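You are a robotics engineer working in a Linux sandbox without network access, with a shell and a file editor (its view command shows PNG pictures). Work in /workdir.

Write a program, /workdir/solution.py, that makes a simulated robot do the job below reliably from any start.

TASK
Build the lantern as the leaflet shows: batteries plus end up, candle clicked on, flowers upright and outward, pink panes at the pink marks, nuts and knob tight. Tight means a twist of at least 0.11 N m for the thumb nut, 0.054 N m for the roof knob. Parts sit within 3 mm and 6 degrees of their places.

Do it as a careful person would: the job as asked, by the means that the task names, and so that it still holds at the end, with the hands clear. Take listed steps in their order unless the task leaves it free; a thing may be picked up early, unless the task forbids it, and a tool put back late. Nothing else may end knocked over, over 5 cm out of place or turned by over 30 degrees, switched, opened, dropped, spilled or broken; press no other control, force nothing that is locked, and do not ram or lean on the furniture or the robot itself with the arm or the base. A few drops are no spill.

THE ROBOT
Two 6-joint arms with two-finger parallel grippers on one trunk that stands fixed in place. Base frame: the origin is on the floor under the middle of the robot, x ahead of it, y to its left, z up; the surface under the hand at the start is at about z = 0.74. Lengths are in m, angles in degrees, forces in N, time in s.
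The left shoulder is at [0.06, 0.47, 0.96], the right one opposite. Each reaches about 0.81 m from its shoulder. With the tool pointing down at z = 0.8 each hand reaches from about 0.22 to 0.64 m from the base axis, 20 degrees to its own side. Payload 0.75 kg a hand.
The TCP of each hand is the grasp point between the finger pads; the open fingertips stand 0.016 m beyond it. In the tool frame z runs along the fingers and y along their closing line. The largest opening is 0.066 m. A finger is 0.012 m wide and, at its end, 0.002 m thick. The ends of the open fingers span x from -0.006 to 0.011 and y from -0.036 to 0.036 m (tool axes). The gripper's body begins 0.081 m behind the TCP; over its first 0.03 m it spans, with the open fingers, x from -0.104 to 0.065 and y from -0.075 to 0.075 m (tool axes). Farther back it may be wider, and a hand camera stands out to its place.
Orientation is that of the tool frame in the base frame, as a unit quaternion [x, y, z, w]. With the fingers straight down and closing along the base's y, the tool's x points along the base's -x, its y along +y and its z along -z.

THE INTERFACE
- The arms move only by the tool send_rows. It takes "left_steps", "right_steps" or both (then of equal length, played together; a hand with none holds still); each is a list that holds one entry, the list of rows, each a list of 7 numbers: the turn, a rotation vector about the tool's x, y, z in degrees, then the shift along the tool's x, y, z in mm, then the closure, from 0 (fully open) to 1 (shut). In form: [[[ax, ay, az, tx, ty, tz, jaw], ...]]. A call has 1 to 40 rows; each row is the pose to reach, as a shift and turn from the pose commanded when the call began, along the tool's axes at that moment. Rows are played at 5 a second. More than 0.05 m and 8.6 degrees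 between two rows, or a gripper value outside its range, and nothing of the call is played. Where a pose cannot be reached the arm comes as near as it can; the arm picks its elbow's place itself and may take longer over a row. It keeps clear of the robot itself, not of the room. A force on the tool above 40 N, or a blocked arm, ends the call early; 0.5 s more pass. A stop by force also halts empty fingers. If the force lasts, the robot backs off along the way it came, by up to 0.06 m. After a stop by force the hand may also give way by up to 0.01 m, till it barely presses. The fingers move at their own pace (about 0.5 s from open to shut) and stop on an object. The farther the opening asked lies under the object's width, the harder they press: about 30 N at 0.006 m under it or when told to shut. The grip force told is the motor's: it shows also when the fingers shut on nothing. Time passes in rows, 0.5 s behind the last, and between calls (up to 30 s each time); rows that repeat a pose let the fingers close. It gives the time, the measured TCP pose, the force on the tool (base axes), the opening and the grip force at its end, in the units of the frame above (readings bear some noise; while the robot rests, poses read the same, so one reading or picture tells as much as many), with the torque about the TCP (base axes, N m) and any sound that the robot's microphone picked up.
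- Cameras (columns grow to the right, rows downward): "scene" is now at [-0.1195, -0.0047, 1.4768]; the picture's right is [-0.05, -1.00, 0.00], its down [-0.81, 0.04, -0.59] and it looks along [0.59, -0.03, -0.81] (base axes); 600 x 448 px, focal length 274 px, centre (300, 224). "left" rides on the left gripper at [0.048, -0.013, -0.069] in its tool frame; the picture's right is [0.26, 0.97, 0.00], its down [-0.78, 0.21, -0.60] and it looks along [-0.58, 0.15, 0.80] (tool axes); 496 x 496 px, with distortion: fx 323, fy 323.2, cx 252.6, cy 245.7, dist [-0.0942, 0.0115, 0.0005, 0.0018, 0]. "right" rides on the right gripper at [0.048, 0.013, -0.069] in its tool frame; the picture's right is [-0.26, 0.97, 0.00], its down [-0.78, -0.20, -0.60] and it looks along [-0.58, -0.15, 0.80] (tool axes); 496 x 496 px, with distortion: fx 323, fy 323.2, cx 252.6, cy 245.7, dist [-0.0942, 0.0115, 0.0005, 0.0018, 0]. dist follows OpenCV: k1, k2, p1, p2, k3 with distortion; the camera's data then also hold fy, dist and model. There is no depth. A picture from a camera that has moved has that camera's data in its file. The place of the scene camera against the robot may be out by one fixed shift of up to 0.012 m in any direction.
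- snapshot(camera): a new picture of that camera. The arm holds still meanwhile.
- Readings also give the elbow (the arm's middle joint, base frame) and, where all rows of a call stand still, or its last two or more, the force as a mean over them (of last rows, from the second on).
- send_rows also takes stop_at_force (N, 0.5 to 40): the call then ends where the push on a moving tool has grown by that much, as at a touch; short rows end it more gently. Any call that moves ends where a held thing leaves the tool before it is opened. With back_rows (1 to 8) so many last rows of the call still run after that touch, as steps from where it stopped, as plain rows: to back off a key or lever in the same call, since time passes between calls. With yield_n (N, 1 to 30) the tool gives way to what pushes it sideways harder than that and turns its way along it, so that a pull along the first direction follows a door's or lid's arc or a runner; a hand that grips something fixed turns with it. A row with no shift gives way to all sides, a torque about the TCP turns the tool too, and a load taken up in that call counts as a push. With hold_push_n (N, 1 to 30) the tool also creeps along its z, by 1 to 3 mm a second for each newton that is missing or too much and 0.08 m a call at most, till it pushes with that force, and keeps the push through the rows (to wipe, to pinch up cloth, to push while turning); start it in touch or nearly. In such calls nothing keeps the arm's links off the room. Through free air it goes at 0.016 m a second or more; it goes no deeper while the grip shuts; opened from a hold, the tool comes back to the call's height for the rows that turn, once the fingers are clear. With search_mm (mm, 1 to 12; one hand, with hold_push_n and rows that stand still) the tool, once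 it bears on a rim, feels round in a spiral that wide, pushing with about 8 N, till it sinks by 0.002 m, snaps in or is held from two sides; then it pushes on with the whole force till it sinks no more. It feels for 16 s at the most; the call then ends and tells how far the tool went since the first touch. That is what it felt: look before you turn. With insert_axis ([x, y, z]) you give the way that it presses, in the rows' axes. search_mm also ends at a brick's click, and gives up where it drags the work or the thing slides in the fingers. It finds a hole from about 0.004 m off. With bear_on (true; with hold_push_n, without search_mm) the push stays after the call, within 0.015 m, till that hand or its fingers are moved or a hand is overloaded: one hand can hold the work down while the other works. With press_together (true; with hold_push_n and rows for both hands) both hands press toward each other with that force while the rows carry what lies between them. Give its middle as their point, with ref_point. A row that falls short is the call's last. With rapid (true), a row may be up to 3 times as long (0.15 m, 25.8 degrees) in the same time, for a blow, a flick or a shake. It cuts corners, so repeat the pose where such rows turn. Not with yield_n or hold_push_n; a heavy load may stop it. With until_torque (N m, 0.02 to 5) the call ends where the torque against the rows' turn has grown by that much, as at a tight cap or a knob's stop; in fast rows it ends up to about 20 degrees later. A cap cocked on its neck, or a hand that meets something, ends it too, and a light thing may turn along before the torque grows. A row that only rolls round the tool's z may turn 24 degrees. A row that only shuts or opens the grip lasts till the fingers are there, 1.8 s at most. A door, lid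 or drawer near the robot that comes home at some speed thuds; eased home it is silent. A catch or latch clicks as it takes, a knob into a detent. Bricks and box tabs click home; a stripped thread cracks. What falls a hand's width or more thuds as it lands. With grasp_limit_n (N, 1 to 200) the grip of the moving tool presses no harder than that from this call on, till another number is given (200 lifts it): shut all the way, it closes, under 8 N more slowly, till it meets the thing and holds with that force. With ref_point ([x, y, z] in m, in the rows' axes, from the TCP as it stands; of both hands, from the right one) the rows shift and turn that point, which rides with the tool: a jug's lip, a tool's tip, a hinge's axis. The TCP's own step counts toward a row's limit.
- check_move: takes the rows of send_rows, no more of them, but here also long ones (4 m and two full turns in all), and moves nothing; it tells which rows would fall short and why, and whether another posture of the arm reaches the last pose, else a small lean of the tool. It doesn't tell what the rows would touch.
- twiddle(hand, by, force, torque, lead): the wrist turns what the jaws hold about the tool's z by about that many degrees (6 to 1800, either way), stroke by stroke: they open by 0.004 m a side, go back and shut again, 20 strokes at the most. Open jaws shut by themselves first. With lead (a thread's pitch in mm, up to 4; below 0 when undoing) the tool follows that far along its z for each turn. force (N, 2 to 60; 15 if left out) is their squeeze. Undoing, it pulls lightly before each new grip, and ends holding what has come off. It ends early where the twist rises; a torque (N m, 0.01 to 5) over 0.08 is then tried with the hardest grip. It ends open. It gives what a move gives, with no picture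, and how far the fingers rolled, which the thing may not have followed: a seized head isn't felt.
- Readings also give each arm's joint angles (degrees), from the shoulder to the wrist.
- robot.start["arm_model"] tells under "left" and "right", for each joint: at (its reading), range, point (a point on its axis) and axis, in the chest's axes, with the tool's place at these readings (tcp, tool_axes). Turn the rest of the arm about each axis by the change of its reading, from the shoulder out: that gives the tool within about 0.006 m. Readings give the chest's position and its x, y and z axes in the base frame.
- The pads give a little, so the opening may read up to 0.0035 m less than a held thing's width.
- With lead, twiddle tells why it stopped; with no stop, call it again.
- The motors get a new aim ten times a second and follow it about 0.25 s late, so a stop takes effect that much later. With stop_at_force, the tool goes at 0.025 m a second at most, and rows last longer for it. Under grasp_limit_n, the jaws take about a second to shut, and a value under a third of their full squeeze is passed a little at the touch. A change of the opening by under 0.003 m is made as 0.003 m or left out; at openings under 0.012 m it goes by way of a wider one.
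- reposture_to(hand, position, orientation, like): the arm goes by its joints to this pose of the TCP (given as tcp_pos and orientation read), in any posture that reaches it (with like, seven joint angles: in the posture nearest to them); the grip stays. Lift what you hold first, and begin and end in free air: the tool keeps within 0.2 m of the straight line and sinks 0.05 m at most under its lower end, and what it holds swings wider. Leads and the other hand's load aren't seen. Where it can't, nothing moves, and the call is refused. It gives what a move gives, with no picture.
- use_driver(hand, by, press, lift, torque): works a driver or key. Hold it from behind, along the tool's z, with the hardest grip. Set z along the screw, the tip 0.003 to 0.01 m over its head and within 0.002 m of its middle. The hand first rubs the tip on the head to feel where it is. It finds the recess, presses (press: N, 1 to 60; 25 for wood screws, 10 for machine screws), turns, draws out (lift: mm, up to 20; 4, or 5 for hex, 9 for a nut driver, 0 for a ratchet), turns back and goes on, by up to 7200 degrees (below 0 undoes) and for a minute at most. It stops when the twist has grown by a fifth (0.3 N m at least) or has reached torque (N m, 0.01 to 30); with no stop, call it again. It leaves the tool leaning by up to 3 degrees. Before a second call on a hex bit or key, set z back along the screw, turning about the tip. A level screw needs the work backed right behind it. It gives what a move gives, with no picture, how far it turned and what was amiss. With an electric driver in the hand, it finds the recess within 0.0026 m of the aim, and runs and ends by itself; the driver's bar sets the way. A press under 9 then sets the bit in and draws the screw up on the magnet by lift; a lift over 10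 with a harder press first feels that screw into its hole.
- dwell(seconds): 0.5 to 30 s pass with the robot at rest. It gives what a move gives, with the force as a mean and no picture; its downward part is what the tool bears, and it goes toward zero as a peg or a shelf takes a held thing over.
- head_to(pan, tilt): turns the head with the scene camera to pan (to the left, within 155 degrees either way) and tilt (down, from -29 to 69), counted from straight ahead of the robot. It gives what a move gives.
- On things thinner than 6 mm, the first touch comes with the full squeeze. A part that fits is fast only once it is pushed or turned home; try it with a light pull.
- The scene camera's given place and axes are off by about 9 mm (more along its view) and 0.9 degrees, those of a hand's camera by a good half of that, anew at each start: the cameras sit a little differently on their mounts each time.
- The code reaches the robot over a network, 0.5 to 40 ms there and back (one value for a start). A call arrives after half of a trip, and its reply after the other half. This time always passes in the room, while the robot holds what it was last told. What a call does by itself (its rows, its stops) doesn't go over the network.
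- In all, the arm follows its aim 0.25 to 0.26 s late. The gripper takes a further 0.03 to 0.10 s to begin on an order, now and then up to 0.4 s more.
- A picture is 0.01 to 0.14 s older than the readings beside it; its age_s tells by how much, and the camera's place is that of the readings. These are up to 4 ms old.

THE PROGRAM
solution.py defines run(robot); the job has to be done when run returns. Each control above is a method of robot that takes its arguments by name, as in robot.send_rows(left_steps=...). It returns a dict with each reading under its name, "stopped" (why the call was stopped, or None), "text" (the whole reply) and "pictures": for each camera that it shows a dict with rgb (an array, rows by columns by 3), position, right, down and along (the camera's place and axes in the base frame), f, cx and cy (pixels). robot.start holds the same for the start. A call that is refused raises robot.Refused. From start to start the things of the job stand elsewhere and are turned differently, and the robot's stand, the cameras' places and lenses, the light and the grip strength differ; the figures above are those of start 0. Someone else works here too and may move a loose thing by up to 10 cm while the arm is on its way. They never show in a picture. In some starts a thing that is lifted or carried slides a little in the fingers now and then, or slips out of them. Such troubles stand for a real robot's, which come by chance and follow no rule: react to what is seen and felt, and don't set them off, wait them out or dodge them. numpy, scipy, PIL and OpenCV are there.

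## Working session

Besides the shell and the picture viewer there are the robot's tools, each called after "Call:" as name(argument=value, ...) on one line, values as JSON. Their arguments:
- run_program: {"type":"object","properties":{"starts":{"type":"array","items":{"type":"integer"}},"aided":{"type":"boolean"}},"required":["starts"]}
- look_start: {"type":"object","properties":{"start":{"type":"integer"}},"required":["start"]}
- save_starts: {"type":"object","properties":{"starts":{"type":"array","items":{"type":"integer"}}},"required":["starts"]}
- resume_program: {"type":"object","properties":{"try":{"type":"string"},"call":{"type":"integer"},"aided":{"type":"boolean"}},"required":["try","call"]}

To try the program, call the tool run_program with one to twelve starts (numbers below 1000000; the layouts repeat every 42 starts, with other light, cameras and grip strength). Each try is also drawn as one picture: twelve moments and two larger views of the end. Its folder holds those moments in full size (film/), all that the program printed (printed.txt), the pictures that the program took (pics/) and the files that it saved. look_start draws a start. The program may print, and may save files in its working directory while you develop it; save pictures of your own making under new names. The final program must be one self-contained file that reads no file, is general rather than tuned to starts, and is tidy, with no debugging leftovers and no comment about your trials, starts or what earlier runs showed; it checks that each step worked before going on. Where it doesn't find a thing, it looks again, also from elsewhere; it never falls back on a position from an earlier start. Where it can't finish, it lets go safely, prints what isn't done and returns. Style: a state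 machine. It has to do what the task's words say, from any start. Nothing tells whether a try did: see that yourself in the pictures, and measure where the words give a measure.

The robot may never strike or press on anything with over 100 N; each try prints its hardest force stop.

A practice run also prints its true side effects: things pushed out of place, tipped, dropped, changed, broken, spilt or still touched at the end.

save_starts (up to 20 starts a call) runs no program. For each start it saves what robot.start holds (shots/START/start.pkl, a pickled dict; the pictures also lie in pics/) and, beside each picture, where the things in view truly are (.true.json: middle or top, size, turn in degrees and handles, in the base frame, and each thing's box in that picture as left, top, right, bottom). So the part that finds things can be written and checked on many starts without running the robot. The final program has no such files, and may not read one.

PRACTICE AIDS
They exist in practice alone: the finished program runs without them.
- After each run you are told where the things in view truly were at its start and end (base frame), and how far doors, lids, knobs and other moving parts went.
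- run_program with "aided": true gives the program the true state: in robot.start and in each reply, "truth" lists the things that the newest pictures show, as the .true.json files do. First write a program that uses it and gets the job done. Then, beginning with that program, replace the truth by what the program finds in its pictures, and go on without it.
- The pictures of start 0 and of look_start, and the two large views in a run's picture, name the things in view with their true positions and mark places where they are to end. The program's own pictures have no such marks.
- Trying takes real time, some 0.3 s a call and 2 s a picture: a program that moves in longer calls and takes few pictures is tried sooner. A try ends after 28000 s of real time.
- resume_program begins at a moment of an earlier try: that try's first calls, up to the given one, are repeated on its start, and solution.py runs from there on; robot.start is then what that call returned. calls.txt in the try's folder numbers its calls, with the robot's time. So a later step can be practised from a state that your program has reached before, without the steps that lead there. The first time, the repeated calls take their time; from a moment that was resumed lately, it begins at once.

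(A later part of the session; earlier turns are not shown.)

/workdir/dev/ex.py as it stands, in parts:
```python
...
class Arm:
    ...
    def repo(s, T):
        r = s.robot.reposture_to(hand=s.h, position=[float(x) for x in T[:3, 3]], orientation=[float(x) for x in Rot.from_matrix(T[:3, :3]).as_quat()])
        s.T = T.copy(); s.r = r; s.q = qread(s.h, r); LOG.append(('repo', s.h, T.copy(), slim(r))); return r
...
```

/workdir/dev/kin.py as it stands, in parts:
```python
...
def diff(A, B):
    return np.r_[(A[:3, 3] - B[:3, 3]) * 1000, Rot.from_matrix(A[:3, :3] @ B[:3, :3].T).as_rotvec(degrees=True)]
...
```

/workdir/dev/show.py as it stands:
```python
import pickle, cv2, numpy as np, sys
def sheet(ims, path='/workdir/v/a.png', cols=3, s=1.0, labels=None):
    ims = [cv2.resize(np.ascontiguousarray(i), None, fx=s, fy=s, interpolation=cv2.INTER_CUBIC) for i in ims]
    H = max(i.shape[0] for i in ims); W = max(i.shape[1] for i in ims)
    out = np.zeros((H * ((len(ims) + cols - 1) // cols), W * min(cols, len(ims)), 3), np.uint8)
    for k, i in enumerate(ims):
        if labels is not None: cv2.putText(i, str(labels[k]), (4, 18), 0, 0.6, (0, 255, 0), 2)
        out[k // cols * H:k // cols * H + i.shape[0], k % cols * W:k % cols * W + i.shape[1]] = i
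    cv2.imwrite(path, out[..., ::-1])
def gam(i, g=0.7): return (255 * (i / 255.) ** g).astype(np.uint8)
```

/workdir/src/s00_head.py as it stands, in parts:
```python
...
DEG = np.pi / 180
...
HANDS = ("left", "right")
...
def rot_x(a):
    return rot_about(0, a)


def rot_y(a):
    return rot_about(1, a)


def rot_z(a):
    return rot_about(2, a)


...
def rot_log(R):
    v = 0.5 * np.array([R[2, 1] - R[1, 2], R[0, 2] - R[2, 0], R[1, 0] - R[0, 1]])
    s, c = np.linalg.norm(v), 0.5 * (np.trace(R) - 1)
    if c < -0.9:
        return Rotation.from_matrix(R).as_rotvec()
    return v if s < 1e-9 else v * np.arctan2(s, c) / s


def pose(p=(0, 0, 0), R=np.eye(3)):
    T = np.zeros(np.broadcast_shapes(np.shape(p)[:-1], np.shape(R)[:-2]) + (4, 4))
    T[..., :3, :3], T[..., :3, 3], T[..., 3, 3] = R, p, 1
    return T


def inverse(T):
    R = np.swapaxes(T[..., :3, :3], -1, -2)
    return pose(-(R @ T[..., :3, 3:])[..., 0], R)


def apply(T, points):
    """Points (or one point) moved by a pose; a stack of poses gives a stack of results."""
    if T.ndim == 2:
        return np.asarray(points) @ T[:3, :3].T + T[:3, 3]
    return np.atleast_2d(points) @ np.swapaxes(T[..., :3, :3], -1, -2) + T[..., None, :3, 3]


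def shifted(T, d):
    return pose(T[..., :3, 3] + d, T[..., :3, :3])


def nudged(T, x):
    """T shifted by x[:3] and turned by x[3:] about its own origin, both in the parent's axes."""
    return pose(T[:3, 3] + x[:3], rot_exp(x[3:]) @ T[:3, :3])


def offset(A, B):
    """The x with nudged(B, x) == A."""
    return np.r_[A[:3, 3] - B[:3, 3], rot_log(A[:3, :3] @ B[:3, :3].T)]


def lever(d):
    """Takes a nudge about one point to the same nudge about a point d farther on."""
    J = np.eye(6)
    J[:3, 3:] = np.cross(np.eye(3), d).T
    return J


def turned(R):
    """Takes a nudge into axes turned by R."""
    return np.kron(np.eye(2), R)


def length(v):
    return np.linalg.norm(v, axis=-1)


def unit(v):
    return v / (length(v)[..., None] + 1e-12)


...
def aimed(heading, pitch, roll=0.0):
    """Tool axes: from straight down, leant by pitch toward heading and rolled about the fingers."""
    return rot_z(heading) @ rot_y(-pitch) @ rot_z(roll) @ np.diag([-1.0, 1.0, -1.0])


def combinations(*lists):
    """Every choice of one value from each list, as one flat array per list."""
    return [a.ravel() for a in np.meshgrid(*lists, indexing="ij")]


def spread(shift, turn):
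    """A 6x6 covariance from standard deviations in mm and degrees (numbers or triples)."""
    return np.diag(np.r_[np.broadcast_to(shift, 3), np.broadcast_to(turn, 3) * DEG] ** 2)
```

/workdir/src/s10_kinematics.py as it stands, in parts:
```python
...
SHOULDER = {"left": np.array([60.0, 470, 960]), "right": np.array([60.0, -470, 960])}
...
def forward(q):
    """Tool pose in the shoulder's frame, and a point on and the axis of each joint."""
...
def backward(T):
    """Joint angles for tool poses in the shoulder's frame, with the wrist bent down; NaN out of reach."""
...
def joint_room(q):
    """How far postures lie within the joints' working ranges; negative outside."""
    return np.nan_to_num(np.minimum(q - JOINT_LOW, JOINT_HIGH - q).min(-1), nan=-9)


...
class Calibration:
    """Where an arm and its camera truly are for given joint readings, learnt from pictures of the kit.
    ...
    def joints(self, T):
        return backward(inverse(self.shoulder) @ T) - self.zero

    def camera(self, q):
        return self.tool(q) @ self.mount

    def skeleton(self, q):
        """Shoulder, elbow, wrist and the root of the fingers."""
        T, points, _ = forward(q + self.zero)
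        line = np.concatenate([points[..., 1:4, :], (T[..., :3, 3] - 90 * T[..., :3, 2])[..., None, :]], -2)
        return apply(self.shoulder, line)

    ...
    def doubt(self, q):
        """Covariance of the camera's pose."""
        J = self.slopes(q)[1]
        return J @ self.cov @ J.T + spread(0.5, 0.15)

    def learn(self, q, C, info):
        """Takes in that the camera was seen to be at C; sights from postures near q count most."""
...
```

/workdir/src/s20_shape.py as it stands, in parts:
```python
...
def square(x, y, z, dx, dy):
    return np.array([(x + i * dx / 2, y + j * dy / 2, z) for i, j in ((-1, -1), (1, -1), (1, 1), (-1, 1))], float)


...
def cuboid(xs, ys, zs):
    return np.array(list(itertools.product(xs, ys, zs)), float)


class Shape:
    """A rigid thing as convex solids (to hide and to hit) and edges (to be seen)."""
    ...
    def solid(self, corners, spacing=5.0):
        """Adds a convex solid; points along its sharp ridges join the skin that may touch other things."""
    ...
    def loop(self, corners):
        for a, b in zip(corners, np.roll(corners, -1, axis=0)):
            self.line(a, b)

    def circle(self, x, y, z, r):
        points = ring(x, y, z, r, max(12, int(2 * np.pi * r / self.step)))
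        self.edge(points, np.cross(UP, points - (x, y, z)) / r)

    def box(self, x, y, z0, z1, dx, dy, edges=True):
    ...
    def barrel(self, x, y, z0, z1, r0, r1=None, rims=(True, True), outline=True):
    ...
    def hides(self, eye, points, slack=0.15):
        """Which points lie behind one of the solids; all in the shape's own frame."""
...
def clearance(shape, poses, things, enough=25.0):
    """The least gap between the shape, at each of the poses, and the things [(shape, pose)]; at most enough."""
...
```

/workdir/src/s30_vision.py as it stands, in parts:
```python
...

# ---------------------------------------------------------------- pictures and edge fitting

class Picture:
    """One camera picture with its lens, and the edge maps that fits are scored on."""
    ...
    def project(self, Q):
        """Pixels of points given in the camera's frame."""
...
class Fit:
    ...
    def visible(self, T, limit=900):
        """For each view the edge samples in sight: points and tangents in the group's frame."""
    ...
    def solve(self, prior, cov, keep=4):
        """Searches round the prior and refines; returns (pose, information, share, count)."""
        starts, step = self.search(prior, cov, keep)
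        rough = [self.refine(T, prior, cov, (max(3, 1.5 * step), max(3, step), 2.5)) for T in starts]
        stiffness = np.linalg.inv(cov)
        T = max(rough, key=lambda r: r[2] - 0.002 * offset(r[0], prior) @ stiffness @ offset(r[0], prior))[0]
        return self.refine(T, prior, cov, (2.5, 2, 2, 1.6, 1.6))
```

```bash
cd /workdir/src; cat > s25_parts.py <<'EOF'
from s20_shape import *


# ---------------------------------------------------------------- the grippers and the kit

FINGERTIP = 15.7
WIDEST = 66.0
TABLE = -11.0
DECK = 21.6
ROD_TOP = 152.7
RODS = [(50.0, 50.0), (50.0, -50.0), (-50.0, 50.0), (-50.0, -50.0)]
MAT = (-205.0, 115.0, -409.0, 390.0)
GRIPPERS = {}


def gripper_shape(hand, gap):
    """The gripper in the tool's frame; its edges are those of the fingers that its own camera sees."""
    key = hand, round(gap * 5) / 5
    if key not in GRIPPERS:
        if len(GRIPPERS) > 80:
            GRIPPERS.clear()
        shape = GRIPPERS[key] = Shape()
        for side in (-1, 1):
            def finger(points):
                return (np.array(points, float) + (0, key[1] / 2, 0)) * (1, side, 1)
            shape.solid(finger([(x, y, FINGERTIP) for x in (-1.7, 8.3) for y in (0, 1.8)]
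                               + [(x, y, -51) for x in (-26, 21.5) for y in (6.6, 31)]))
            shape.solid(finger(np.vstack([cuboid((-28, 23), (6.6, 31), (-51, -56)), cuboid((-17, 17), (2, 28), (-82,))])), 7)
            a, b, c, apex = (-1.62, -0.08, 15.6), (8.2, 0.04, 15.8), (8.2, 1.71, 15.8), (1.9, 1.86, -1.84)
            for ends in ((a, b), (a, (-20.14, 5.06, -36.1)), (b, (18.09, 5.55, -36.1)), (c, (18.51, 24.72, -36.1)),
                         (apex, (8.63, 5.32, -36.1)), (apex, (-10.28, 5.17, -36.1))):
                shape.line(*finger(ends))
        side = -1 if hand == "left" else 1
        shape.solid(cuboid((-16, 16), (-75, 75), (-104, -81)), 7)
        shape.solid(cuboid((-24, 24), (-32, 32), (-215, -104)), 10)
        shape.solid([(x, y, z) for x, z in ((-104, -86), (-104, -116), (-70, -95), (-24, -122), (-24, -145), (-70, -134))
                     for y in (-23, 23)], 8)
        shape.solid([(x, side * y, z) for x, z in ((16, -88), (46, -69), (65, -80), (65, -90), (50, -102), (16, -102))
                     for y in (0, 27)], 8)
    return GRIPPERS[key]


def fixture_shape():
    """What is fixed to the mat: the lantern's base with its rods, and the racks."""
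    shape = Shape(3.0)
    shape.box(0, 0, 0, DECK, 150, 150)
    shape.loop(square(0, 0, DECK, 25, 43))
    shape.box(-150, 0, 0, 13.5, 30, 84)
    for side in (-1, 1):
        shape.loop(square(side * 67, 0, DECK + 0.2, 10, 50))
        shape.circle(-150, side * 25, 13.5, 7.7)
    for x, y in RODS:
        shape.loop(square(x, y, DECK, 23.4, 23.4))
        shape.barrel(x, y, DECK, ROD_TOP, 2.9, rims=(False, True))
    for x, y in itertools.product((3, 73), (-180, -310)):
        shape.box(x, y, 0, 13, 20, 72, edges=False)
    shape.step = 12.0
    shape.loop(square((MAT[0] + MAT[1]) / 2, (MAT[2] + MAT[3]) / 2, 0, MAT[1] - MAT[0], MAT[3] - MAT[2]))
    return shape


def ground_shape():
    shape = Shape()
    shape.solid(cuboid(MAT[:2], MAT[2:], (TABLE, 0)), 1e3)
    shape.solid(cuboid((-500, 500), (-900, 900), (TABLE - 200, TABLE)), 1e4)
    return shape


def holder_shape():
    shape = Shape(1.5)
    shape.box(0, 0, 0, 4, 24, 42, edges=False)
    shape.barrel(0, 0, 4, 7, 27, outline=False)
    shape.box(0, 0, 7, 46, 22, 40)
    for y in (-9, 9):
        shape.circle(0, y, 46, 7.5)
    return shape


def battery_shape():
    shape = Shape(1.2)
    shape.barrel(0, 0, 0, 49, 7)
    shape.circle(0, 0, 35, 7)
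    return shape


def candle_shape():
    shape = Shape()
    shape.barrel(0, 0, 0, 68, 27)
    shape.barrel(0, 0, 68, 85, 4, 2, rims=(False, False), outline=False)
    return shape


def post_shape():
    shape = Shape()
    shape.box(0, 0, 0, 120, 22, 22, edges=False)
    outline = np.vstack([apply(pose(R=rot_z(k * np.pi / 2)), [(11, -11, 0), (11, -2.4, 0), (6, -2.4, 0), (6, 2.4, 0), (11, 2.4, 0)])
                         for k in range(4)])
    for z in (0, 120):
        shape.loop(outline + (0, 0, z))
        shape.circle(0, 0, z, 3.6)
    shape.step = 4.0
    for corner in outline[::5]:
        shape.line(corner, corner + (0, 0, 120))
    return shape


def pane_shape():
    shape = Shape(3.0)
    shape.box(0, 0, 0, 113, 3, 87)
    return shape


def frame_shape():
    shape = Shape(3.0)
    for k in range(8):
        rim = apply(pose(R=rot_z(k * np.pi / 4)), [(36, 0, 0), (25.5, 25.5, 0)])
        outer = rim / np.abs(rim).max(1, keepdims=True) * 66
        shape.solid([p + (0, 0, z) for p in (*rim, *outer) for z in (0, 6)], 8)
    for z in (0, 6):
        shape.loop(square(0, 0, z, 132, 132))
        shape.circle(0, 0, z, 36)
        for x, y in RODS:
            shape.circle(x, y, z, 3.6)
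    return shape


def nut_shape():
    shape = Shape(1.2)
    shape.barrel(0, 0, 0, 12, 11.3)
    for z in (0, 12):
        shape.circle(0, 0, z, 3)
    return shape


def roof_shape():
    shape = Shape()
    shape.barrel(0, 0, 0, 5, 35, rims=(True, False), outline=False)
    shape.barrel(0, 0, 5, 25, 46, 14, rims=(True, False))
    shape.barrel(0, 0, 25, 45, 14)
    shape.barrel(0, 0, 45, 55, 2.9, rims=(False, True))
    return shape


def knob_shape():
    shape = Shape(1.2)
    shape.barrel(0, 0, 0, 12, 13)
    shape.barrel(0, 0, 12, 19, 12, 5, rims=(False, False), outline=False)
    return shape
EOF
cat > s50_arm.py <<'EOF'
from s30_vision import *


# ---------------------------------------------------------------- moving an arm

FRICTION = np.array([0.1, 0.8, 0.38, 0.17, 0.17, 0.2]) * DEG


class Trouble(Exception):
    """A step did not go as planned."""


def travel(a, b):
    """How far the hand's farthest corner moves between tool poses."""
    corners = np.array([[0, 0, 60.0], [-100, 0, -90], [0, 75, -90], [0, -75, -90]])
    return length(apply(a, corners) - apply(b, corners)).max(-1)


def subdivide(corners, step):
    """Postures along the straight joint path through the corners, about step mm apart."""
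    path = [corners[0]]
    for a, b in zip(corners, corners[1:]):
        T = forward(np.linspace(a, b, 5))[0]
        path += list(np.linspace(a, b, int(travel(T[:-1], T[1:]).sum() / step) + 2)[1:])
    return np.array(path)


class Arm:
    """One arm: its readings, its calibration, and commands that allow for sag and friction."""

    def __init__(self, robot, hand, kit):
        self.robot, self.hand = robot, hand
        self.cal = Calibration(hand, kit)
        self.held, self.grip = None, None
        self.jaw = 0.0
        self.bias, self.side = np.zeros(6), np.zeros(6)
        self.read(robot.start)
        self.aim = self.q.copy()
        self.command = forward(self.q)[0]

    def read(self, reply):
        self.reply = reply
        p, quaternion = (reply[f"{self.hand}_{key}"] for key in ("tcp_pos", "orientation"))
        self.reading = pose(1000 * np.array(p) - SHOULDER[self.hand], Rotation.from_quat(quaternion).as_matrix())
        self.q = backward(self.reading)
        self.gap = 1000 * reply[f"{self.hand}_finger_gap"]

    @property
    def tool(self):
        return self.cal.tool(self.q)

    @property
    def shape(self):
        return gripper_shape(self.hand, self.gap)

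    def sag(self, q):
        wrist = length(forward(q)[1][3, :2])
        return np.array([0, 0.0022 * wrist, 0.5, 0, 0, 0]) * DEG + self.bias

    def send(self, commands, jaw=None, **options):
        """Plays poses (in the shoulder's frame, as read) as rows; returns why it stopped, or None."""
        jaws = np.broadcast_to(self.jaw if jaw is None else jaw, len(commands))
        rows, last = [], self.command
        for T, closure in zip(commands, jaws):
            x = offset(T, last)
            n = int(max(length(x[:3]) / 48, length(x[3:]) / (8.3 * DEG))) + 1
            rows += [(nudged(last, x * k / n), closure) for k in range(1, n + 1)]
            last = T
        for first in range(0, len(rows), 40):
            moves = [(inverse(self.command) @ T, closure) for T, closure in rows[first:first + 40]]
            steps = [[float(v) for v in (*rot_log(D[:3, :3]) / DEG, *D[:3, 3], closure)] for D, closure in moves]
            self.read(self.robot.send_rows(**{f"{self.hand}_steps": [steps]}, **options))
            self.command, self.jaw = rows[first:first + 40][-1]
            if self.reply["stopped"]:
                self.resume()
                return self.reply["stopped"]
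        return None

    def resume(self):
        """After the robot has set its own aim, takes the present posture as the one commanded."""
        self.aim, self.side = self.q.copy(), np.zeros(6)
        self.command = forward(self.q - self.sag(self.q))[0]

    def play(self, postures, jaw=None, rest=1, **options):
        """Goes through postures, one per row, leading each moving joint by its friction."""
        commands = []
        for q in postures:
            step = q - self.aim
            self.side = np.where(np.abs(step) > 0.12 * DEG, np.sign(step), self.side)
            self.aim = q
            commands.append(forward(q - self.sag(q) + self.side * FRICTION)[0])
        return self.send(commands + commands[-1:] * rest, jaw, **options)

    def sweep(self, corners, speed=40.0, jaw=None):
        """A move through free air along a joint path, easing in and out."""
        path = subdivide([self.aim, *corners], 4.0)
        T = forward(path)[0]
        turns = length(Rotation.from_matrix(T[1:, :3, :3] @ np.swapaxes(T[:-1, :3, :3], 1, 2)).as_rotvec())
        way = np.r_[0, np.cumsum(np.maximum(length(np.diff(T[:, :3, 3], axis=0)), turns / DEG * 5.5) + 1e-6)]
        n = int(way[-1] / speed) + 3
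        pace = np.minimum(np.minimum(np.arange(1, n + 1), np.arange(n, 0, -1)), 3) + 0.0
        marks = np.cumsum(pace) / pace.sum() * way[-1]
        stopped = self.play(np.stack([np.interp(marks, way, path[:, j]) for j in range(6)], 1), jaw)
        if not stopped:
            self.bias += 0.3 * np.clip(self.q - self.aim, -DEG, DEG)
        return stopped

    def line(self, goal, step, start=None):
        """Postures that take the tool straight to the goal."""
        start = self.cal.tool(self.aim) if start is None else start
        x = offset(goal, start)
        n = int(travel(goal, start) / step) + 1
        postures = self.cal.joints(np.array([nudged(start, x * k / n) for k in range(1, n + 1)]))
        if joint_room(postures).min() < -7 * DEG:
            raise Trouble("the arm does not reach")
        return postures

    def glide(self, goal, step=8.0, jaw=None, **options):
        return self.play(self.line(goal, step), jaw, **options)

    def settle(self, goal, tolerance=1.0, point=(0, 0, 0), height=2.5, tries=8):
        """Corrects the aim in free air until a point of the tool is read to be where the goal has it."""
        q = self.line(goal, 1e3)[-1]
        for _ in range(tries):
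            miss = apply(self.tool, point) - apply(goal, point)
            if length(miss[:2]) < tolerance and abs(miss[2]) < height:
                break
            error = q - self.q
            reverse = (np.abs(error) > 0.2 * DEG) & (np.sign(error) != self.side)
            self.bias -= 0.8 * (self.aim - self.q)
            self.side = np.where(reverse, np.sign(error), self.side)
            self.aim = q
            if self.play([q], rest=0):
                raise Trouble("the arm was stopped")
        return length(miss[:2])

    def open_to(self, gap):
        self.send([self.command] * 4, float(np.clip(1 - gap / WIDEST, 0, 1)))

    def shut(self, force=200):
        self.send([self.command] * 7, 1.0, grasp_limit_n=force)

    def repose(self, q):
        """Commands a posture outright, which also makes the commanded pose known again."""
        self.aim, self.side = q, np.zeros(6)
        self.command = forward(q - self.sag(q))[0]
        self.read(self.robot.reposture_to(hand=self.hand, position=list((self.command[:3, 3] + SHOULDER[self.hand]) / 1000),
                                          orientation=list(Rotation.from_matrix(self.command[:3, :3]).as_quat())))
EOF
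cd ../dev; cat > feas.py <<'EOF'
import sys; sys.path.insert(0,'../src')
from s25_parts import *
import time
np.set_printoptions(precision=1,suppress=True,linewidth=220)
FX=fixture_shape();GR=ground_shape();PN=pane_shape();PO=post_shape()
base=[(FX,np.eye(4)),(GR,np.eye(4))]+[(PN,pose((x,y,0))) for x in(3,73) for y in(-180,-310)]+[(PO,pose((65,150+60*k,0))) for k in range(4)]
KITS=[(0,0),(50,0),(50,-50),(-50,0),(-50,-50),(0,-50),(0,-100)]
def table(name,point,heads,gap,things,lift=0,depth=0,pitches=range(0,95,5)):
    H,P,F=combinations(np.array(heads)*DEG,np.array(pitches)*DEG,[0,np.pi])
    R=aimed(H,P,F); T=pose(np.array(point)-R[:,:,2]*(FINGERTIP-depth)-R[:,:,0]*3.3,R)
    print('==',name)
    for h in HANDS:
        t=time.time();c=np.minimum.reduce([clearance(gripper_shape(h,gap),shifted(T,(0,0,z)),things) for z in np.linspace(0,lift,4)])
        for kit in KITS[:3]+KITS[-1:]:
            cal=Calibration(h,np.array([480+kit[0],kit[1],751.]))
            r=np.minimum(joint_room(cal.joints(T)),joint_room(cal.joints(shifted(T,(0,0,lift)))))
            k=np.flatnonzero((r>0)&(c>1)); k=k[np.argsort(-c[k])]
            out={}
            for i in k: out.setdefault((round(H[i]/DEG),int(F[i]>0)),[]).append((round(P[i]/DEG),int(c[i])))
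            print(h[0],kit,'; '.join('h%d f%d p%d-%d best%s'%(*a,min(v)[0],max(v)[0],v[0]) for a,v in list(out.items())[:6]))
if __name__=='__main__':
    table('holder short',(0,0,DECK-4+38),[90,-90],27,base,20,4)
    table('holder long',(0,0,DECK-4+38),[0],45,base,20,4)
    table('battery',(0,0,DECK+3+44),range(-90,91,15),20,base,45,6)
    table('candle',(0,0,DECK+3+58),range(-90,91,10),59,base,50,5)
    table('candle high',(0,0,DECK+3+58+25),range(-90,91,10),59,base,25,5)
EOF
time python feas.py
```

```text
== holder short
l (0, 0) h-90 f0 p15-85 best(15, 8); h-90 f1 p15-60 best(45, 2)
l (50, 0) h-90 f0 p50-75 best(75, 2); h-90 f1 p45-60 best(45, 2)
l (50, -50) 
l (0, -100) h-90 f0 p55-65 best(55, 2); h-90 f1 p50-60 best(55, 2)
r (0, 0) h90 f0 p15-55 best(15, 8); h90 f1 p15-15 best(15, 1)
r (50, 0) h90 f0 p50-55 best(55, 2)
r (50, -50) h90 f0 p50-55 best(55, 2); h90 f1 p15-15 best(15, 1)
r (0, -100) h90 f0 p0-55 best(5, 17); h-90 f0 p0-15 best(5, 17); h-90 f1 p0-10 best(0, 12); h90 f1 p0-15 best(0, 12)
== holder long
l (0, 0) 
l (50, 0) 
l (50, -50) 
l (0, -100) 
r (0, 0) 
r (50, 0) 
r (50, -50) h0 f0 p15-15 best(15, 7)
r (0, -100) h0 f0 p0-15 best(5, 17); h0 f1 p0-10 best(0, 12)
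== battery
l (0, 0) h-90 f0 p20-90 best(85, 7); h0 f0 p20-90 best(85, 6); h-30 f0 p15-30 best(25, 5); h-30 f1 p15-25 best(25, 4); h-90 f1 p15-65 best(60, 4); h-60 f1 p20-25 best(25, 4)
l (50, 0) h0 f0 p50-80 best(80, 6); h-90 f0 p50-80 best(80, 6); h-30 f0 p25-30 best(25, 5); h-30 f1 p25-25 best(25, 4); h-90 f1 p45-65 best(60, 4); h-60 f1 p25-25 best(25, 4)
l (50, -50) h-90 f0 p60-60 best(60, 4); h-90 f1 p55-60 best(60, 4)
l (0, -100) h-45 f0 p70-80 best(75, 7); h-90 f1 p50-65 best(60, 4); h-90 f0 p50-70 best(60, 4)
r (0, 0) h0 f0 p20-90 best(85, 6); h30 f0 p15-30 best(25, 5); h30 f1 p15-25 best(25, 4); h90 f0 p20-60 best(60, 4); h60 f1 p20-25 best(25, 4); h0 f1 p45-60 best(50, 4)
r (50, 0) h0 f0 p50-80 best(80, 6); h30 f0 p25-30 best(25, 5); h30 f1 p25-25 best(25, 4); h90 f0 p50-60 best(60, 4); h60 f1 p25-25 best(25, 4); h0 f1 p45-60 best(50, 4)
r (50, -50) h0 f0 p20-90 best(85, 6); h30 f0 p15-30 best(25, 5); h30 f1 p20-25 best(25, 4); h90 f0 p20-60 best(60, 4); h60 f1 p15-25 best(25, 4); h0 f1 p15-60 best(50, 4)
r (0, -100) h0 f0 p0-90 best(5, 18); h-90 f0 p0-10 best(5, 17); h90 f0 p0-60 best(5, 17); h-90 f1 p0-10 best(0, 14); h90 f1 p0-15 best(0, 14); h0 f1 p0-60 best(0, 13)
== candle
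l (0, 0) h-30 f0 p15-90 best(80, 11); h-60 f0 p65-75 best(75, 10); h-60 f1 p20-75 best(70, 8); h-40 f0 p15-70 best(70, 5); h-90 f0 p20-20 best(20, 4); h0 f0 p20-20 best(20, 4)
l (50, 0) h-60 f0 p65-85 best(80, 12); h-30 f0 p25-90 best(80, 11); h-60 f1 p25-75 best(70, 8); h-30 f1 p25-30 best(25, 3); h-50 f1 p65-70 best(70, 3); h-40 f0 p25-65 best(25, 3)
l (50, -50) h-60 f0 p65-85 best(80, 12); h-30 f0 p65-90 best(80, 11); h-40 f0 p35-75 best(75, 8); h-60 f1 p60-75 best(70, 8); h-20 f0 p70-90 best(90, 3); h-70 f0 p70-85 best(85, 2)
l (0, -100) h-30 f0 p65-90 best(80, 11); h-40 f0 p65-85 best(80, 11); h-60 f0 p70-75 best(75, 10); h-60 f1 p70-75 best(70, 8); h-50 f1 p70-70 best(70, 3); h-70 f0 p70-85 best(85, 2)
r (0, 0) h30 f0 p15-90 best(80, 11); h40 f0 p15-70 best(70, 5); h90 f0 p20-20 best(20, 4); h60 f0 p65-75 best(65, 4); h0 f0 p20-20 best(20, 4); h60 f1 p20-70 best(20, 3)
r (50, 0) h30 f0 p25-90 best(80, 11); h60 f0 p65-80 best(65, 4); h60 f1 p25-70 best(25, 3); h30 f1 p25-30 best(25, 3); h50 f1 p65-70 best(70, 3); h40 f0 p25-65 best(25, 3)
r (50, -50) h30 f0 p15-75 best(75, 11); h50 f0 p65-70 best(70, 5); h90 f0 p20-20 best(20, 4); h60 f0 p65-80 best(65, 4); h0 f0 p20-20 best(20, 4); h60 f1 p15-70 best(20, 3)
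r (0, -100) h0 f0 p0-20 best(5, 19); h-90 f0 p0-10 best(5, 17); h90 f0 p0-20 best(5, 17); h-90 f1 p0-5 best(0, 14); h90 f1 p0-10 best(0, 14); h0 f1 p0-10 best(0, 13)
== candle high
l (0, 0) h-40 f1 p35-80 best(35, 14); h-50 f0 p15-45 best(15, 13); h-60 f0 p15-80 best(80, 12); h-40 f0 p15-70 best(15, 12); h-30 f0 p15-90 best(85, 12); h-60 f1 p20-85 best(75, 12)
l (50, 0) h-60 f0 p25-90 best(80, 12); h-30 f0 p25-90 best(85, 12); h-60 f1 p25-85 best(75, 12); h-30 f1 p25-85 best(30, 9); h-50 f0 p25-65 best(25, 8); h-40 f0 p25-65 best(25, 8)
l (50, -50) h-60 f0 p35-90 best(80, 12); h-30 f0 p35-90 best(85, 12); h-60 f1 p35-85 best(75, 12); h-40 f0 p35-80 best(80, 12); h-40 f1 p40-80 best(40, 10); h-30 f1 p35-85 best(70, 9)
l (0, -100) h-40 f1 p35-80 best(35, 14); h-30 f0 p40-90 best(85, 12); h-60 f1 p45-85 best(75, 12); h-40 f0 p40-90 best(80, 12); h-60 f0 p35-75 best(75, 11); h-30 f1 p40-85 best(70, 9)
r (0, 0) h40 f1 p35-80 best(35, 14); h50 f0 p15-45 best(15, 13); h40 f0 p15-70 best(15, 12); h30 f0 p15-90 best(85, 12); h60 f0 p15-80 best(15, 10); h30 f1 p15-85 best(30, 9)
r (50, 0) h30 f0 p25-90 best(85, 12); h30 f1 p25-85 best(30, 9); h60 f1 p25-75 best(25, 9); h60 f0 p25-90 best(75, 9); h50 f0 p25-65 best(25, 8); h40 f0 p25-65 best(25, 8)
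r (50, -50) h50 f0 p15-70 best(15, 13); h50 f1 p35-80 best(35, 12); h40 f0 p15-45 best(15, 12); h30 f0 p15-80 best(75, 11); h60 f0 p15-90 best(15, 10); h60 f1 p15-75 best(15, 10)
r (0, -100) h90 f0 p0-25 best(5, 20); h-90 f0 p0-10 best(5, 20); h0 f0 p0-25 best(5, 19); h-90 f1 p0-5 best(0, 16); h0 f1 p0-15 best(0, 16); h90 f1 p0-15 best(0, 16)
real	0m0.805s
user	0m0.931s
sys	0m0.056s
```

```bash
cd /workdir/src; cat > s55_cell.py <<'EOF'
from s50_arm import *


# ---------------------------------------------------------------- the work cell: room to move, and looking

class Cell:
    """Both arms and all that is known to be around them."""

    def __init__(self, robot, kit):
        self.robot, self.kit = robot, kit
        self.arms = [Arm(robot, hand, kit) for hand in HANDS]
        self.fixture = fixture_shape()
        room = Shape()
        room.solid(cuboid((-200, 175), (-700, 700), (700, 845)) - kit, 40)
        room.solid(cuboid((215, 330), (-190, 190), (TABLE, 260)), 20)
        self.fixed = [(self.fixture, np.eye(4)), (ground_shape(), np.eye(4)), (room, np.eye(4))]
        self.parts = []
        self.random = np.random.default_rng(0)

    def other(self, arm):
        return self.arms[arm is self.arms[0]]

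    def things(self, without=()):
        """All that stands still."""
        held = [arm.held for arm in self.arms]
        return self.fixed + [(p.shape, p.pose) for p in self.parts if p.pose is not None and p not in held and p not in without]

    def burden(self, arm, without=()):
        """A gripper and what it holds, as things."""
        load = [(arm.held.shape, arm.tool @ arm.grip)] if arm.held and arm.held not in without else []
        return [(arm.shape, arm.tool)] + load

    def room(self, arm, q, enough=25.0):
        """The clearance of the arm, with what it holds, in each of the postures."""
        other = self.other(arm)
        things, T = self.things() + self.burden(other), arm.cal.tool(q)
        gap = clearance(arm.shape, T, things, enough)
        if arm.held:
            gap = np.minimum(gap, clearance(arm.held.shape, T @ arm.grip, things, enough))
        return np.minimum(gap, self.elbow_room(arm, q, other.q))

    def elbow_room(self, arm, q, other_q):
        """The clearance between the two arms' links."""
        blend = np.array([[np.interp(t, range(4), row) for row in np.eye(4)] for t in np.r_[0.5, 0.75, np.linspace(1, 3, 9)]])
        mine, theirs = (blend @ a.cal.skeleton(np.atleast_2d(joints)) for a, joints in ((arm, q), (self.other(arm), other_q)))
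        return length(mine[:, :, None] - theirs[:, None]).min((1, 2)) - 85

    def route(self, arm, goal, margin=20.0):
        """The corners of a joint path to the goal that keeps clear of everything, or None."""
        start = arm.aim
        ends = self.room(arm, np.array([start, goal]), margin)

        def clear(corners):
            path = subdivide([start, *corners], 10.0)
            T = arm.cal.tool(path)
            need = np.minimum.reduce([ends[0] - 1 + 0.2 * travel(T, T[0]), ends[1] - 1 + 0.2 * travel(T, T[-1]), 0 * T[:, 0, 0] + margin])
            return all((self.room(arm, path[k::3], margin) >= need[k::3]).all() for k in range(min(3, len(path))))

        def escapes(q):
            T = arm.cal.tool(q)
            moves = [h * UP - d * T[:3, 2] for h, d in ((40, 0), (0, 50), (90, 0), (60, 50), (140, 40))]
            firsts = [[]] + [[v] for v in arm.cal.joints(shifted(T, np.array(moves))) if joint_room(v) > -5 * DEG]
            return firsts + [way + [(way or [q])[-1] - (0, a * DEG, 0, 0, 0, 0)] for way in firsts[:3] for a in (10, 22, 40)]

        options = [a + b[::-1] + [goal] for a in escapes(start) for b in escapes(goal)]
        options.sort(key=lambda c: np.abs(np.diff([start, *c], axis=0) * (2, 2, 1.5, 0.6, 0.6, 0.4)).max(1).sum() + 0.1 * len(c))
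        for _ in range(60):
            via = (start + goal) / 2 + self.random.normal((0, -20, 0, 0, 0, 0), (15, 15, 20, 30, 25, 40)) * DEG
            ways = escapes(start), escapes(goal)
            first, last = (way[self.random.integers(len(way))] for way in ways)
            options.append(first + [np.clip(via, JOINT_LOW, JOINT_HIGH)] + last[::-1] + [goal])
        return next((corners for corners in options if clear(corners)), None)

    def go(self, arm, goal):
        """Moves an arm to a posture round all that is in the way."""
        corners = self.route(arm, goal)
        if corners is None and not self.other(arm).held and not self.parked(self.other(arm)):
            self.park(self.other(arm))
            corners = self.route(arm, goal)
        corners = corners or self.route(arm, goal, 9.0)
        if corners is None:
            raise Trouble(f"no free way for the {arm.hand} arm")
        stopped = arm.sweep(corners, 28.0 if arm.held else 40.0)
        if stopped:
            raise Trouble(f"the {arm.hand} arm was stopped: {stopped}")

    def rest_posture(self, arm):
        return np.array([-8 if arm.hand == "left" else 8, -28, 105, 0, 75, 0]) * DEG

    def parked(self, arm):
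        return np.abs(arm.aim - self.rest_posture(arm)).max() < 3 * DEG

    def park(self, arm):
        if not self.parked(arm):
            corners = self.route(arm, self.rest_posture(arm)) or self.route(arm, self.rest_posture(arm), 6.0)
            if corners is None or arm.sweep(corners):
                raise Trouble(f"the {arm.hand} arm cannot withdraw")

    def viewpoint(self, arm, points, distances=(170, 220), elevation=50, avoid=(), seen_through=()):
        """A free posture from which the arm's camera sees the points; not along the sight lines to avoid."""
        points = np.atleast_2d(points)
        target = points.mean(0)
        heading, dip, roll, distance = combinations(np.arange(0, 360, 20) * DEG, np.arange(10, 90, 12) * DEG,
                                                    np.arange(0, 360, 30) * DEG, distances)
        R = aimed(heading, np.pi / 2 - dip, roll)
        sight = R[..., 2]
        q = arm.cal.joints(pose(target - distance[:, None] * sight, R @ rot_x(-16 * DEG)) @ inverse(arm.cal.mount))
        cost = 2.5 * np.abs(dip - elevation * DEG) + 0.25 * np.abs(q - arm.aim).sum(1) + 0.002 * distance
        for line in avoid:
            cost += 4 * np.abs(sight @ unit(line)) ** 2
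        order = np.flatnonzero(joint_room(q) > 3 * DEG)
        order = order[np.argsort(cost[order])]
        things = self.things(seen_through) + self.burden(self.other(arm), seen_through)
        best = None, np.inf
        for batch in np.array_split(order, len(order) // 40 + 1):
            for k in batch[self.room(arm, q[batch], 22.0) >= 22] if len(batch) else ():
                if cost[k] >= best[1]:
                    return best[0]
                eye = target - distance[k] * sight[k]
                hidden = np.any([shape.hides(apply(inverse(T), eye), apply(inverse(T), points - 2 * sight[k])) for shape, T in things], 0)
                if cost[k] + 6 * hidden.mean() < best[1]:
                    best = q[k], cost[k] + 6 * hidden.mean()
        return best[0]

    def learn_fingers(self, arm, picture):
        """The fingers' edges in a picture tell where the camera sits on the tool."""
        cal = arm.cal
        known, weight = cal.fingers
        cov = np.linalg.inv(cal.prior[12:, 12:] + weight)
        carry = lever(-known[:3, 3])
        T, info, share, _ = Fit([(picture, known, [])], [(arm.shape, np.eye(4))]).solve(np.eye(4), carry @ cov @ carry.T + spread(0.3, 0.02))
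        if share > 0.3:
            cal.fingers = inverse(T) @ known, weight + carry.T @ np.linalg.inv(np.linalg.inv(info + 1e-6 * np.eye(6)) + spread(0.3, 0.02)) @ carry
            if not cal.sights:
                cal.mount = cal.fingers[0]

    def look(self, arm, data=None):
        """Takes a picture with an arm's camera and, by the fixture in it, finds where it was taken from."""
        picture = Picture(data or self.robot.snapshot(camera=arm.hand)["pictures"][arm.hand])
        picture.arm = arm
        if not arm.held and len(arm.cal.sights) < 6:
            self.learn_fingers(arm, picture)
        C = arm.cal.camera(arm.q)
        back = inverse(C)
        hiding = [(shape, back @ T) for shape, T in self.things()[3:] + self.burden(arm) + self.burden(self.other(arm))]
        into = turned(back[:3, :3])
        cov = into @ arm.cal.doubt(arm.q) @ into.T
        fit = Fit([(picture, np.eye(4), hiding)], [(self.fixture, back)])
        T, info, share, count = fit.solve(np.eye(4), cov, 10 if len(arm.cal.sights) < 2 else 3)
        picture.placed = share > 0.42 and count > 80
        if picture.placed:
            seen = nudged(np.eye(4), np.linalg.solve(info + np.linalg.inv(25 * cov), (info + np.linalg.inv(cov)) @ offset(T, np.eye(4))))
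            arm.cal.learn(arm.q, C @ inverse(seen), into.T @ info @ into)
        picture.camera = arm.cal.camera(arm.q)
        picture.quality = share, count
        return picture
EOF
cd ../dev; cat > harness.py <<'EOF'
import sys; sys.path.insert(0,'/workdir/src')
from s55_cell import *
import pickle,time
np.set_printoptions(precision=2,suppress=True,linewidth=200)
SHAPES={'battery holder':holder_shape(),'battery':battery_shape(),'corner post':post_shape(),'pink flower pane':pane_shape(),'blue flower pane':pane_shape(),'top frame':frame_shape(),'lantern roof':roof_shape(),'candle':candle_shape(),'thumb nut':nut_shape(),'roof knob':knob_shape()}
def kit_of(truth):
    fr=[t for t in truth if t['name']=='top frame'][0]['centre']; return np.array([fr[0]*1e3+90,fr[1]*1e3-300,751.])
def true_pose(t,kit):
    R=rot_z(t['yaw']*DEG+np.pi/2)
    if t['tilt']>60: R=R@rot_y(np.pi/2)
    return pose(np.array(t['centre'])*1e3-kit-R[:,2]*t['size'][2]*500,R)
class P:
    def __init__(s,t,kit): s.name=t['name']; s.shape=SHAPES.get(t['name'],knob_shape()); s.pose=true_pose(t,kit)
EOF
cat > ../solution.py <<'EOF'
import sys; sys.path.insert(0, '/workdir/dev')
from harness import *
def run(robot):
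    kit=kit_of(robot.start['truth']); cell=Cell(robot,kit+[4,-5,0]); cell.parts=[P(t,kit) for t in robot.start['truth']]
    L,R=cell.arms; out=[]; truth={}
    def look(a,tag,data=None):
        t=time.process_time()
        if data is None:
            r=robot.snapshot(camera=a.hand); data=r['pictures'][a.hand]
            for x in r['truth']: truth[x['name'],tuple(x['centre'])]=x
        before=a.cal.camera(a.q); p=cell.look(a,data)
        print(tag,a.hand,np.round(p.quality,2),offset(p.camera,before)*[1,1,1,57,57,57],'err',a.tool[:3,3]-a.cal.tool(a.aim)[:3,3],round(time.process_time()-t,1))
        out.append((tag,a.hand,a.q.copy(),data,p.camera))
    for a in cell.arms: look(a,'start',robot.start['pictures'][a.hand])
    for a in cell.arms: a.repose(cell.rest_posture(a))
    def orbit(a,tag,pts,els,dist):
        avoid=[]
        for e in els:
            q=cell.viewpoint(a,pts,dist,e,avoid,[p for p in cell.parts if length(p.pose[:2,3]-np.mean(pts,0)[:2])<35])
            if q is None: print('none',tag); continue
            cell.go(a,q); look(a,tag); avoid.append(np.mean(pts,0)-a.cal.camera(a.q)[:3,3])
    find=lambda n:[p for p in cell.parts if p.name==n]
    for a in (L,R):
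        orbit(a,'base',[(0,0,30.)],(70,50,40,30),(260,300))
        if a is L:
            orbit(a,'roof',[apply(find('lantern roof')[0].pose,(0,0,25))],(10,15,40),(150,190))
            orbit(a,'frame',[(-90,300,15.)],(10,15,25),(190,230))
            orbit(a,'leaflet',[(260,0,60.)],(60,30),(300,350))
            orbit(a,'stand',[(-300,100,60.)],(30,60),(250,300))
        else:
            for n in('battery holder','candle','battery','thumb nut'): orbit(a,n,[apply(find(n)[-1].pose,(0,0,20 if n!='thumb nut' else 6))],(10,20,35,60),(130,160,200))
            orbit(a,'rack',[(3,-310,10.)],(20,40),(150,190))
            k=[x for (n,c),x in truth.items() if 'knob' in n]
            if k: print(k[0]); orbit(a,'knob',[np.array(k[0]['centre'])*1e3-kit],(10,25,50),(120,150,190))
        cell.park(a)
    pickle.dump((kit,out,list(truth.values()),[a.cal for a in cell.arms]),open('log.pkl','wb'))
EOF
```

```text
(no output)
```

Call:
run_program(starts=[13], aided=true)

```text
start 13: the program ran to its end; ended at 208 s after 79 calls; force stops 0; side effects: none; picture: runs/012_start13/film.png
truly, at the start (base frame, m): battery holder middle [0.261, 0.046, 0.77], turned -128.0 degrees; battery middle [0.264, -0.185, 0.765], turned 125.0 degrees; battery middle [0.605, -0.124, 0.765], turned -123.0 degrees; corner post middle [0.545, 0.15, 0.811], turned -90.0 degrees; corner post middle [0.545, 0.21, 0.811], turned -90.0 degrees; corner post middle [0.545, 0.27, 0.811], turned -90.0 degrees; corner post middle [0.545, 0.33, 0.811], turned -90.0 degrees; pink flower pane middle [0.553, -0.18, 0.807], turned -90.0 degrees; blue flower pane middle [0.553, -0.31, 0.807], turned -90.0 degrees; pink flower pane middle [0.483, -0.18, 0.807], turned -90.0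 degrees; blue flower pane middle [0.483, -0.31, 0.807], turned -90.0 degrees; top frame middle [0.39, 0.3, 0.768], turned -90.0 degrees; lantern roof middle [0.305, 0.163, 0.778], turned -104.0 degrees; candle middle [0.392, -0.211, 0.778], turned 156.0 degrees; thumb nut middle [0.335, -0.078, 0.757], turned 5.0 degrees; thumb nut middle [0.325, -0.19, 0.757], turned 90.0 degrees
truly, at the end (base frame, m): battery holder middle [0.261, 0.046, 0.77], turned -128.0 degrees; battery middle [0.264, -0.185, 0.765], turned 125.0 degrees; battery middle [0.605, -0.124, 0.765], turned -123.0 degrees; corner post middle [0.545, 0.15, 0.811], turned -90.0 degrees; corner post middle [0.545, 0.21, 0.811], turned -90.0 degrees; corner post middle [0.545, 0.27, 0.811], turned -90.0 degrees; corner post middle [0.545, 0.33, 0.811], turned -90.0 degrees; pink flower pane middle [0.553, -0.18, 0.807], turned -90.0 degrees; blue flower pane middle [0.553, -0.31, 0.807], turned -90.0 degrees; pink flower pane middle [0.483, -0.18, 0.807], turned -90.0 degrees; blue flower pane middle [0.483, -0.31, 0.807], turned -90.0 degrees; top frame middle [0.39, 0.3, 0.768], turned -90.0 degrees; lantern roof middle [0.305, 0.163, 0.778], turned -104.0 degrees; candle middle [0.392, -0.211, 0.778], turned 156.0 degrees; thumb nut middle [0.335, -0.078, 0.757], turned 5.0 degrees; thumb nut middle [0.325, -0.19, 0.757], turned 90.0 degrees
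33 -0.5   0.07] 0.2
frame left [  0.51 471.  ] [-0.62 -1.81 -1.28 -0.68  0.14  0.01] err [-0.02 -0.37 -0.34] 0.2
frame left [ 0.73 38.  ] [0. 0. 0. 0. 0. 0.] err [ 1.67 -0.49  2.37] 0.2
frame left [ 0.69 29.  ] [0. 0. 0. 0. 0. 0.] err [ 0.41 -0.16 -0.42] 0.1
leaflet left [ 0.66 97.  ] [-0.22  0.03  0.12 -0.   -0.04  0.09] err [ 2.24  0.19 -0.29] 0.2
leaflet left [  0.24 198.  ] [0. 0. 0. 0. 0. 0.] err [-2.81  1.59 -1.87] 0.1
stand left [ 0. 10.] [0. 0. 0. 0. 0. 0.] err [-0.8   0.63  0.46] 0.0
stand left [ 0.13 27.  ] [0. 0. 0. 0. 0. 0.] err [-0.73  1.23  0.5 ] 0.1
base right [  0.73 545.  ] [ 1.   -2.89 -0.84  0.03 -0.06 -0.12] err [-2.58  0.23 -1.9 ] 0.3
base right [  0.33 831.  ] [0. 0. 0. 0. 0. 0.] err [ 2.87 -1.27 -0.39] 0.2
base right [  0.68 768.  ] [-5.04 -2.02 -1.66  1.03  0.22  0.65] err [-2.15  2.76  1.77] 0.2
base right [  0.4 774. ] [0. 0. 0. 0. 0. 0.] err [-0.65 -1.05 -0.66] 0.2
battery holder right [ 0.31 98.  ] [0. 0. 0. 0. 0. 0.] err [-0.88 -1.62 -1.48] 0.2
battery holder right [  0.72 680.  ] [-0.14 -1.18 -1.03 -0.23 -0.25 -0.05] err [-1.74 -0.4   0.4 ] 0.2
battery holder right [ 0.04 77.  ] [0. 0. 0. 0. 0. 0.] err [ 0.46 -1.28  0.78] 0.2
battery holder right [  0.64 451.  ] [ 2.5   2.57  1.26  0.13 -0.01  0.03] err [-0.1   1.63  1.2 ] 0.2
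candle right [ 0.38 48.  ] [0. 0. 0. 0. 0. 0.] err [ 0.18 -0.63  0.09] 0.2
candle right [  0.47 288.  ] [ 0.28  0.01  0.31  0.08 -0.01 -0.01] err [-1.35  0.44 -0.19] 0.2
candle right [  0.23 190.  ] [0. 0. 0. 0. 0. 0.] err [ 1.93  1.83 -0.6 ] 0.2
candle right [ 0.37 37.  ] [0. 0. 0. 0. 0. 0.] err [ 0.08 -1.27  0.08] 0.1
battery right [  0.42 404.  ] [-0.5  -2.69 -0.47 -0.35 -0.13 -0.04] err [-0.44  0.26  2.17] 0.2
battery right [  0.44 413.  ] [ 0.01 -0.25 -0.08 -0.02  0.03 -0.03] err [ 0.46 -0.49 -0.13] 0.1
battery right [  0.46 421.  ] [ 0.12 -0.12 -0.07 -0.    0.02 -0.03] err [ 0.42 -0.25 -0.15] 0.2
battery right [  0.48 421.  ] [ 0.13 -0.05 -0.05 -0.    0.02 -0.02] err [ 0.71 -0.26 -0.41] 0.2
thumb nut right [  0.47 413.  ] [ 0.63  0.11 -0.12  0.13 -0.07 -0.08] err [-0.45  1.44 -1.39] 0.2
thumb nut right [  0.21 130.  ] [0. 0. 0. 0. 0. 0.] err [ 1.63 -2.52 -0.84] 0.1
thumb nut right [  0.56 265.  ] [-0.18  0.51  0.03 -0.01  0.05  0.07] err [ 0.73 -1.63 -0.94] 0.2
thumb nut right [ 0.03 29.  ] [0. 0. 0. 0. 0. 0.] err [0.53 0.54 0.36] 0.1
rack right [ 0.04 13.  ] [0. 0. 0. 0. 0. 0.] err [-0.67 -0.82 -2.1 ] 0.1
rack right [  0.54 513.  ] [ 0.88 -0.72 -0.24  0.52  0.04 -0.14] err [-0.88  2.26  0.87] 0.2
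```

```bash
cd /workdir/dev; head -12 ../runs/012_start13/printed.txt; cat >> harness.py <<'EOF'
from show import sheet,gam
def overlay(p,C,group,hide=(),s=2,col=(255,0,0),im=None,g=0.65,rad=12):
    if im is None: im=cv2.resize(gam(p.rgb,g),None,fx=s,fy=s,interpolation=cv2.INTER_CUBIC)
    for shape,T in group:
        Pts,D=Fit([(p,C,list(hide))],[(shape,np.eye(4))]).visible(T,3000)[0]
        for u in p.project(apply(inverse(C)@T,Pts)): cv2.circle(im,tuple(np.int32((u*s+(s-1)/2)*16)),rad,col,-1,16,4)
    return im
EOF
cat > t2.py <<'EOF'
from harness import *
kit,out,truth,cals=pickle.load(open('../runs/012_start13/log.pkl','rb'))
print([t for t in truth if 'knob' in t['name']],set(t['name'] for t in truth))
FX=fixture_shape()
ims=[];lab=[]
for n,(tag,h,q,d,C) in enumerate(out):
    p=Picture(d); C=cals[h=='right'].camera(q); ims.append(overlay(p,C,[(FX,np.eye(4))],s=1,rad=8)); lab.append('%d %s'%(n,tag))
sheet(ims[6:],cols=8,s=0.45,labels=lab[6:])
EOF
python t2.py
```

```text
start left [  0.44 575.  ] [10.91 -0.64 -1.9   1.58 -1.94 -0.28] err [0. 0. 0.] 0.3
start right [  0.67 675.  ] [-1.58  0.72  1.01 -1.97 -3.16  1.04] err [0. 0. 0.] 0.3
base left [  0.73 571.  ] [-2.28  0.51 -0.17  0.19  0.13 -0.08] err [-1.32 -0.71  0.76] 0.2
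base left [  0.36 829.  ] [0. 0. 0. 0. 0. 0.] err [-0.19  0.81 -2.02] 0.2
base left [  0.53 754.  ] [-1.83 -0.21 -0.67 -0.13  0.33 -0.44] err [-1.89 -1.96 -0.51] 0.2
base left [  0.26 741.  ] [0. 0. 0. 0. 0. 0.] err [ 0.82 -0.35 -0.03] 0.2
roof left [  0.34 220.  ] [0. 0. 0. 0. 0. 0.] err [ 0.05  0.19 -1.7 ] 0.2
roof left [  0.48 452.  ] [ 2.14  1.91 -0.11  0.26 -0.14  0.18] err [-1.66  1.23 -1.27] 0.2
roof left [ 0.37 23.  ] [0. 0. 0. 0. 0. 0.] err [ 1.33 -0.5   0.07] 0.2
frame left [  0.51 471.  ] [-0.62 -1.81 -1.28 -0.68  0.14  0.01] err [-0.02 -0.37 -0.34] 0.2
frame left [ 0.73 38.  ] [0. 0. 0. 0. 0. 0.] err [ 1.67 -0.49  2.37] 0.2
frame left [ 0.69 29.  ] [0. 0. 0. 0. 0. 0.] err [ 0.41 -0.16 -0.42] 0.1
[] {'top frame', 'thumb nut', 'battery holder', 'pink flower pane', 'candle', 'lantern roof', 'blue flower pane', 'corner post', 'battery'}
```

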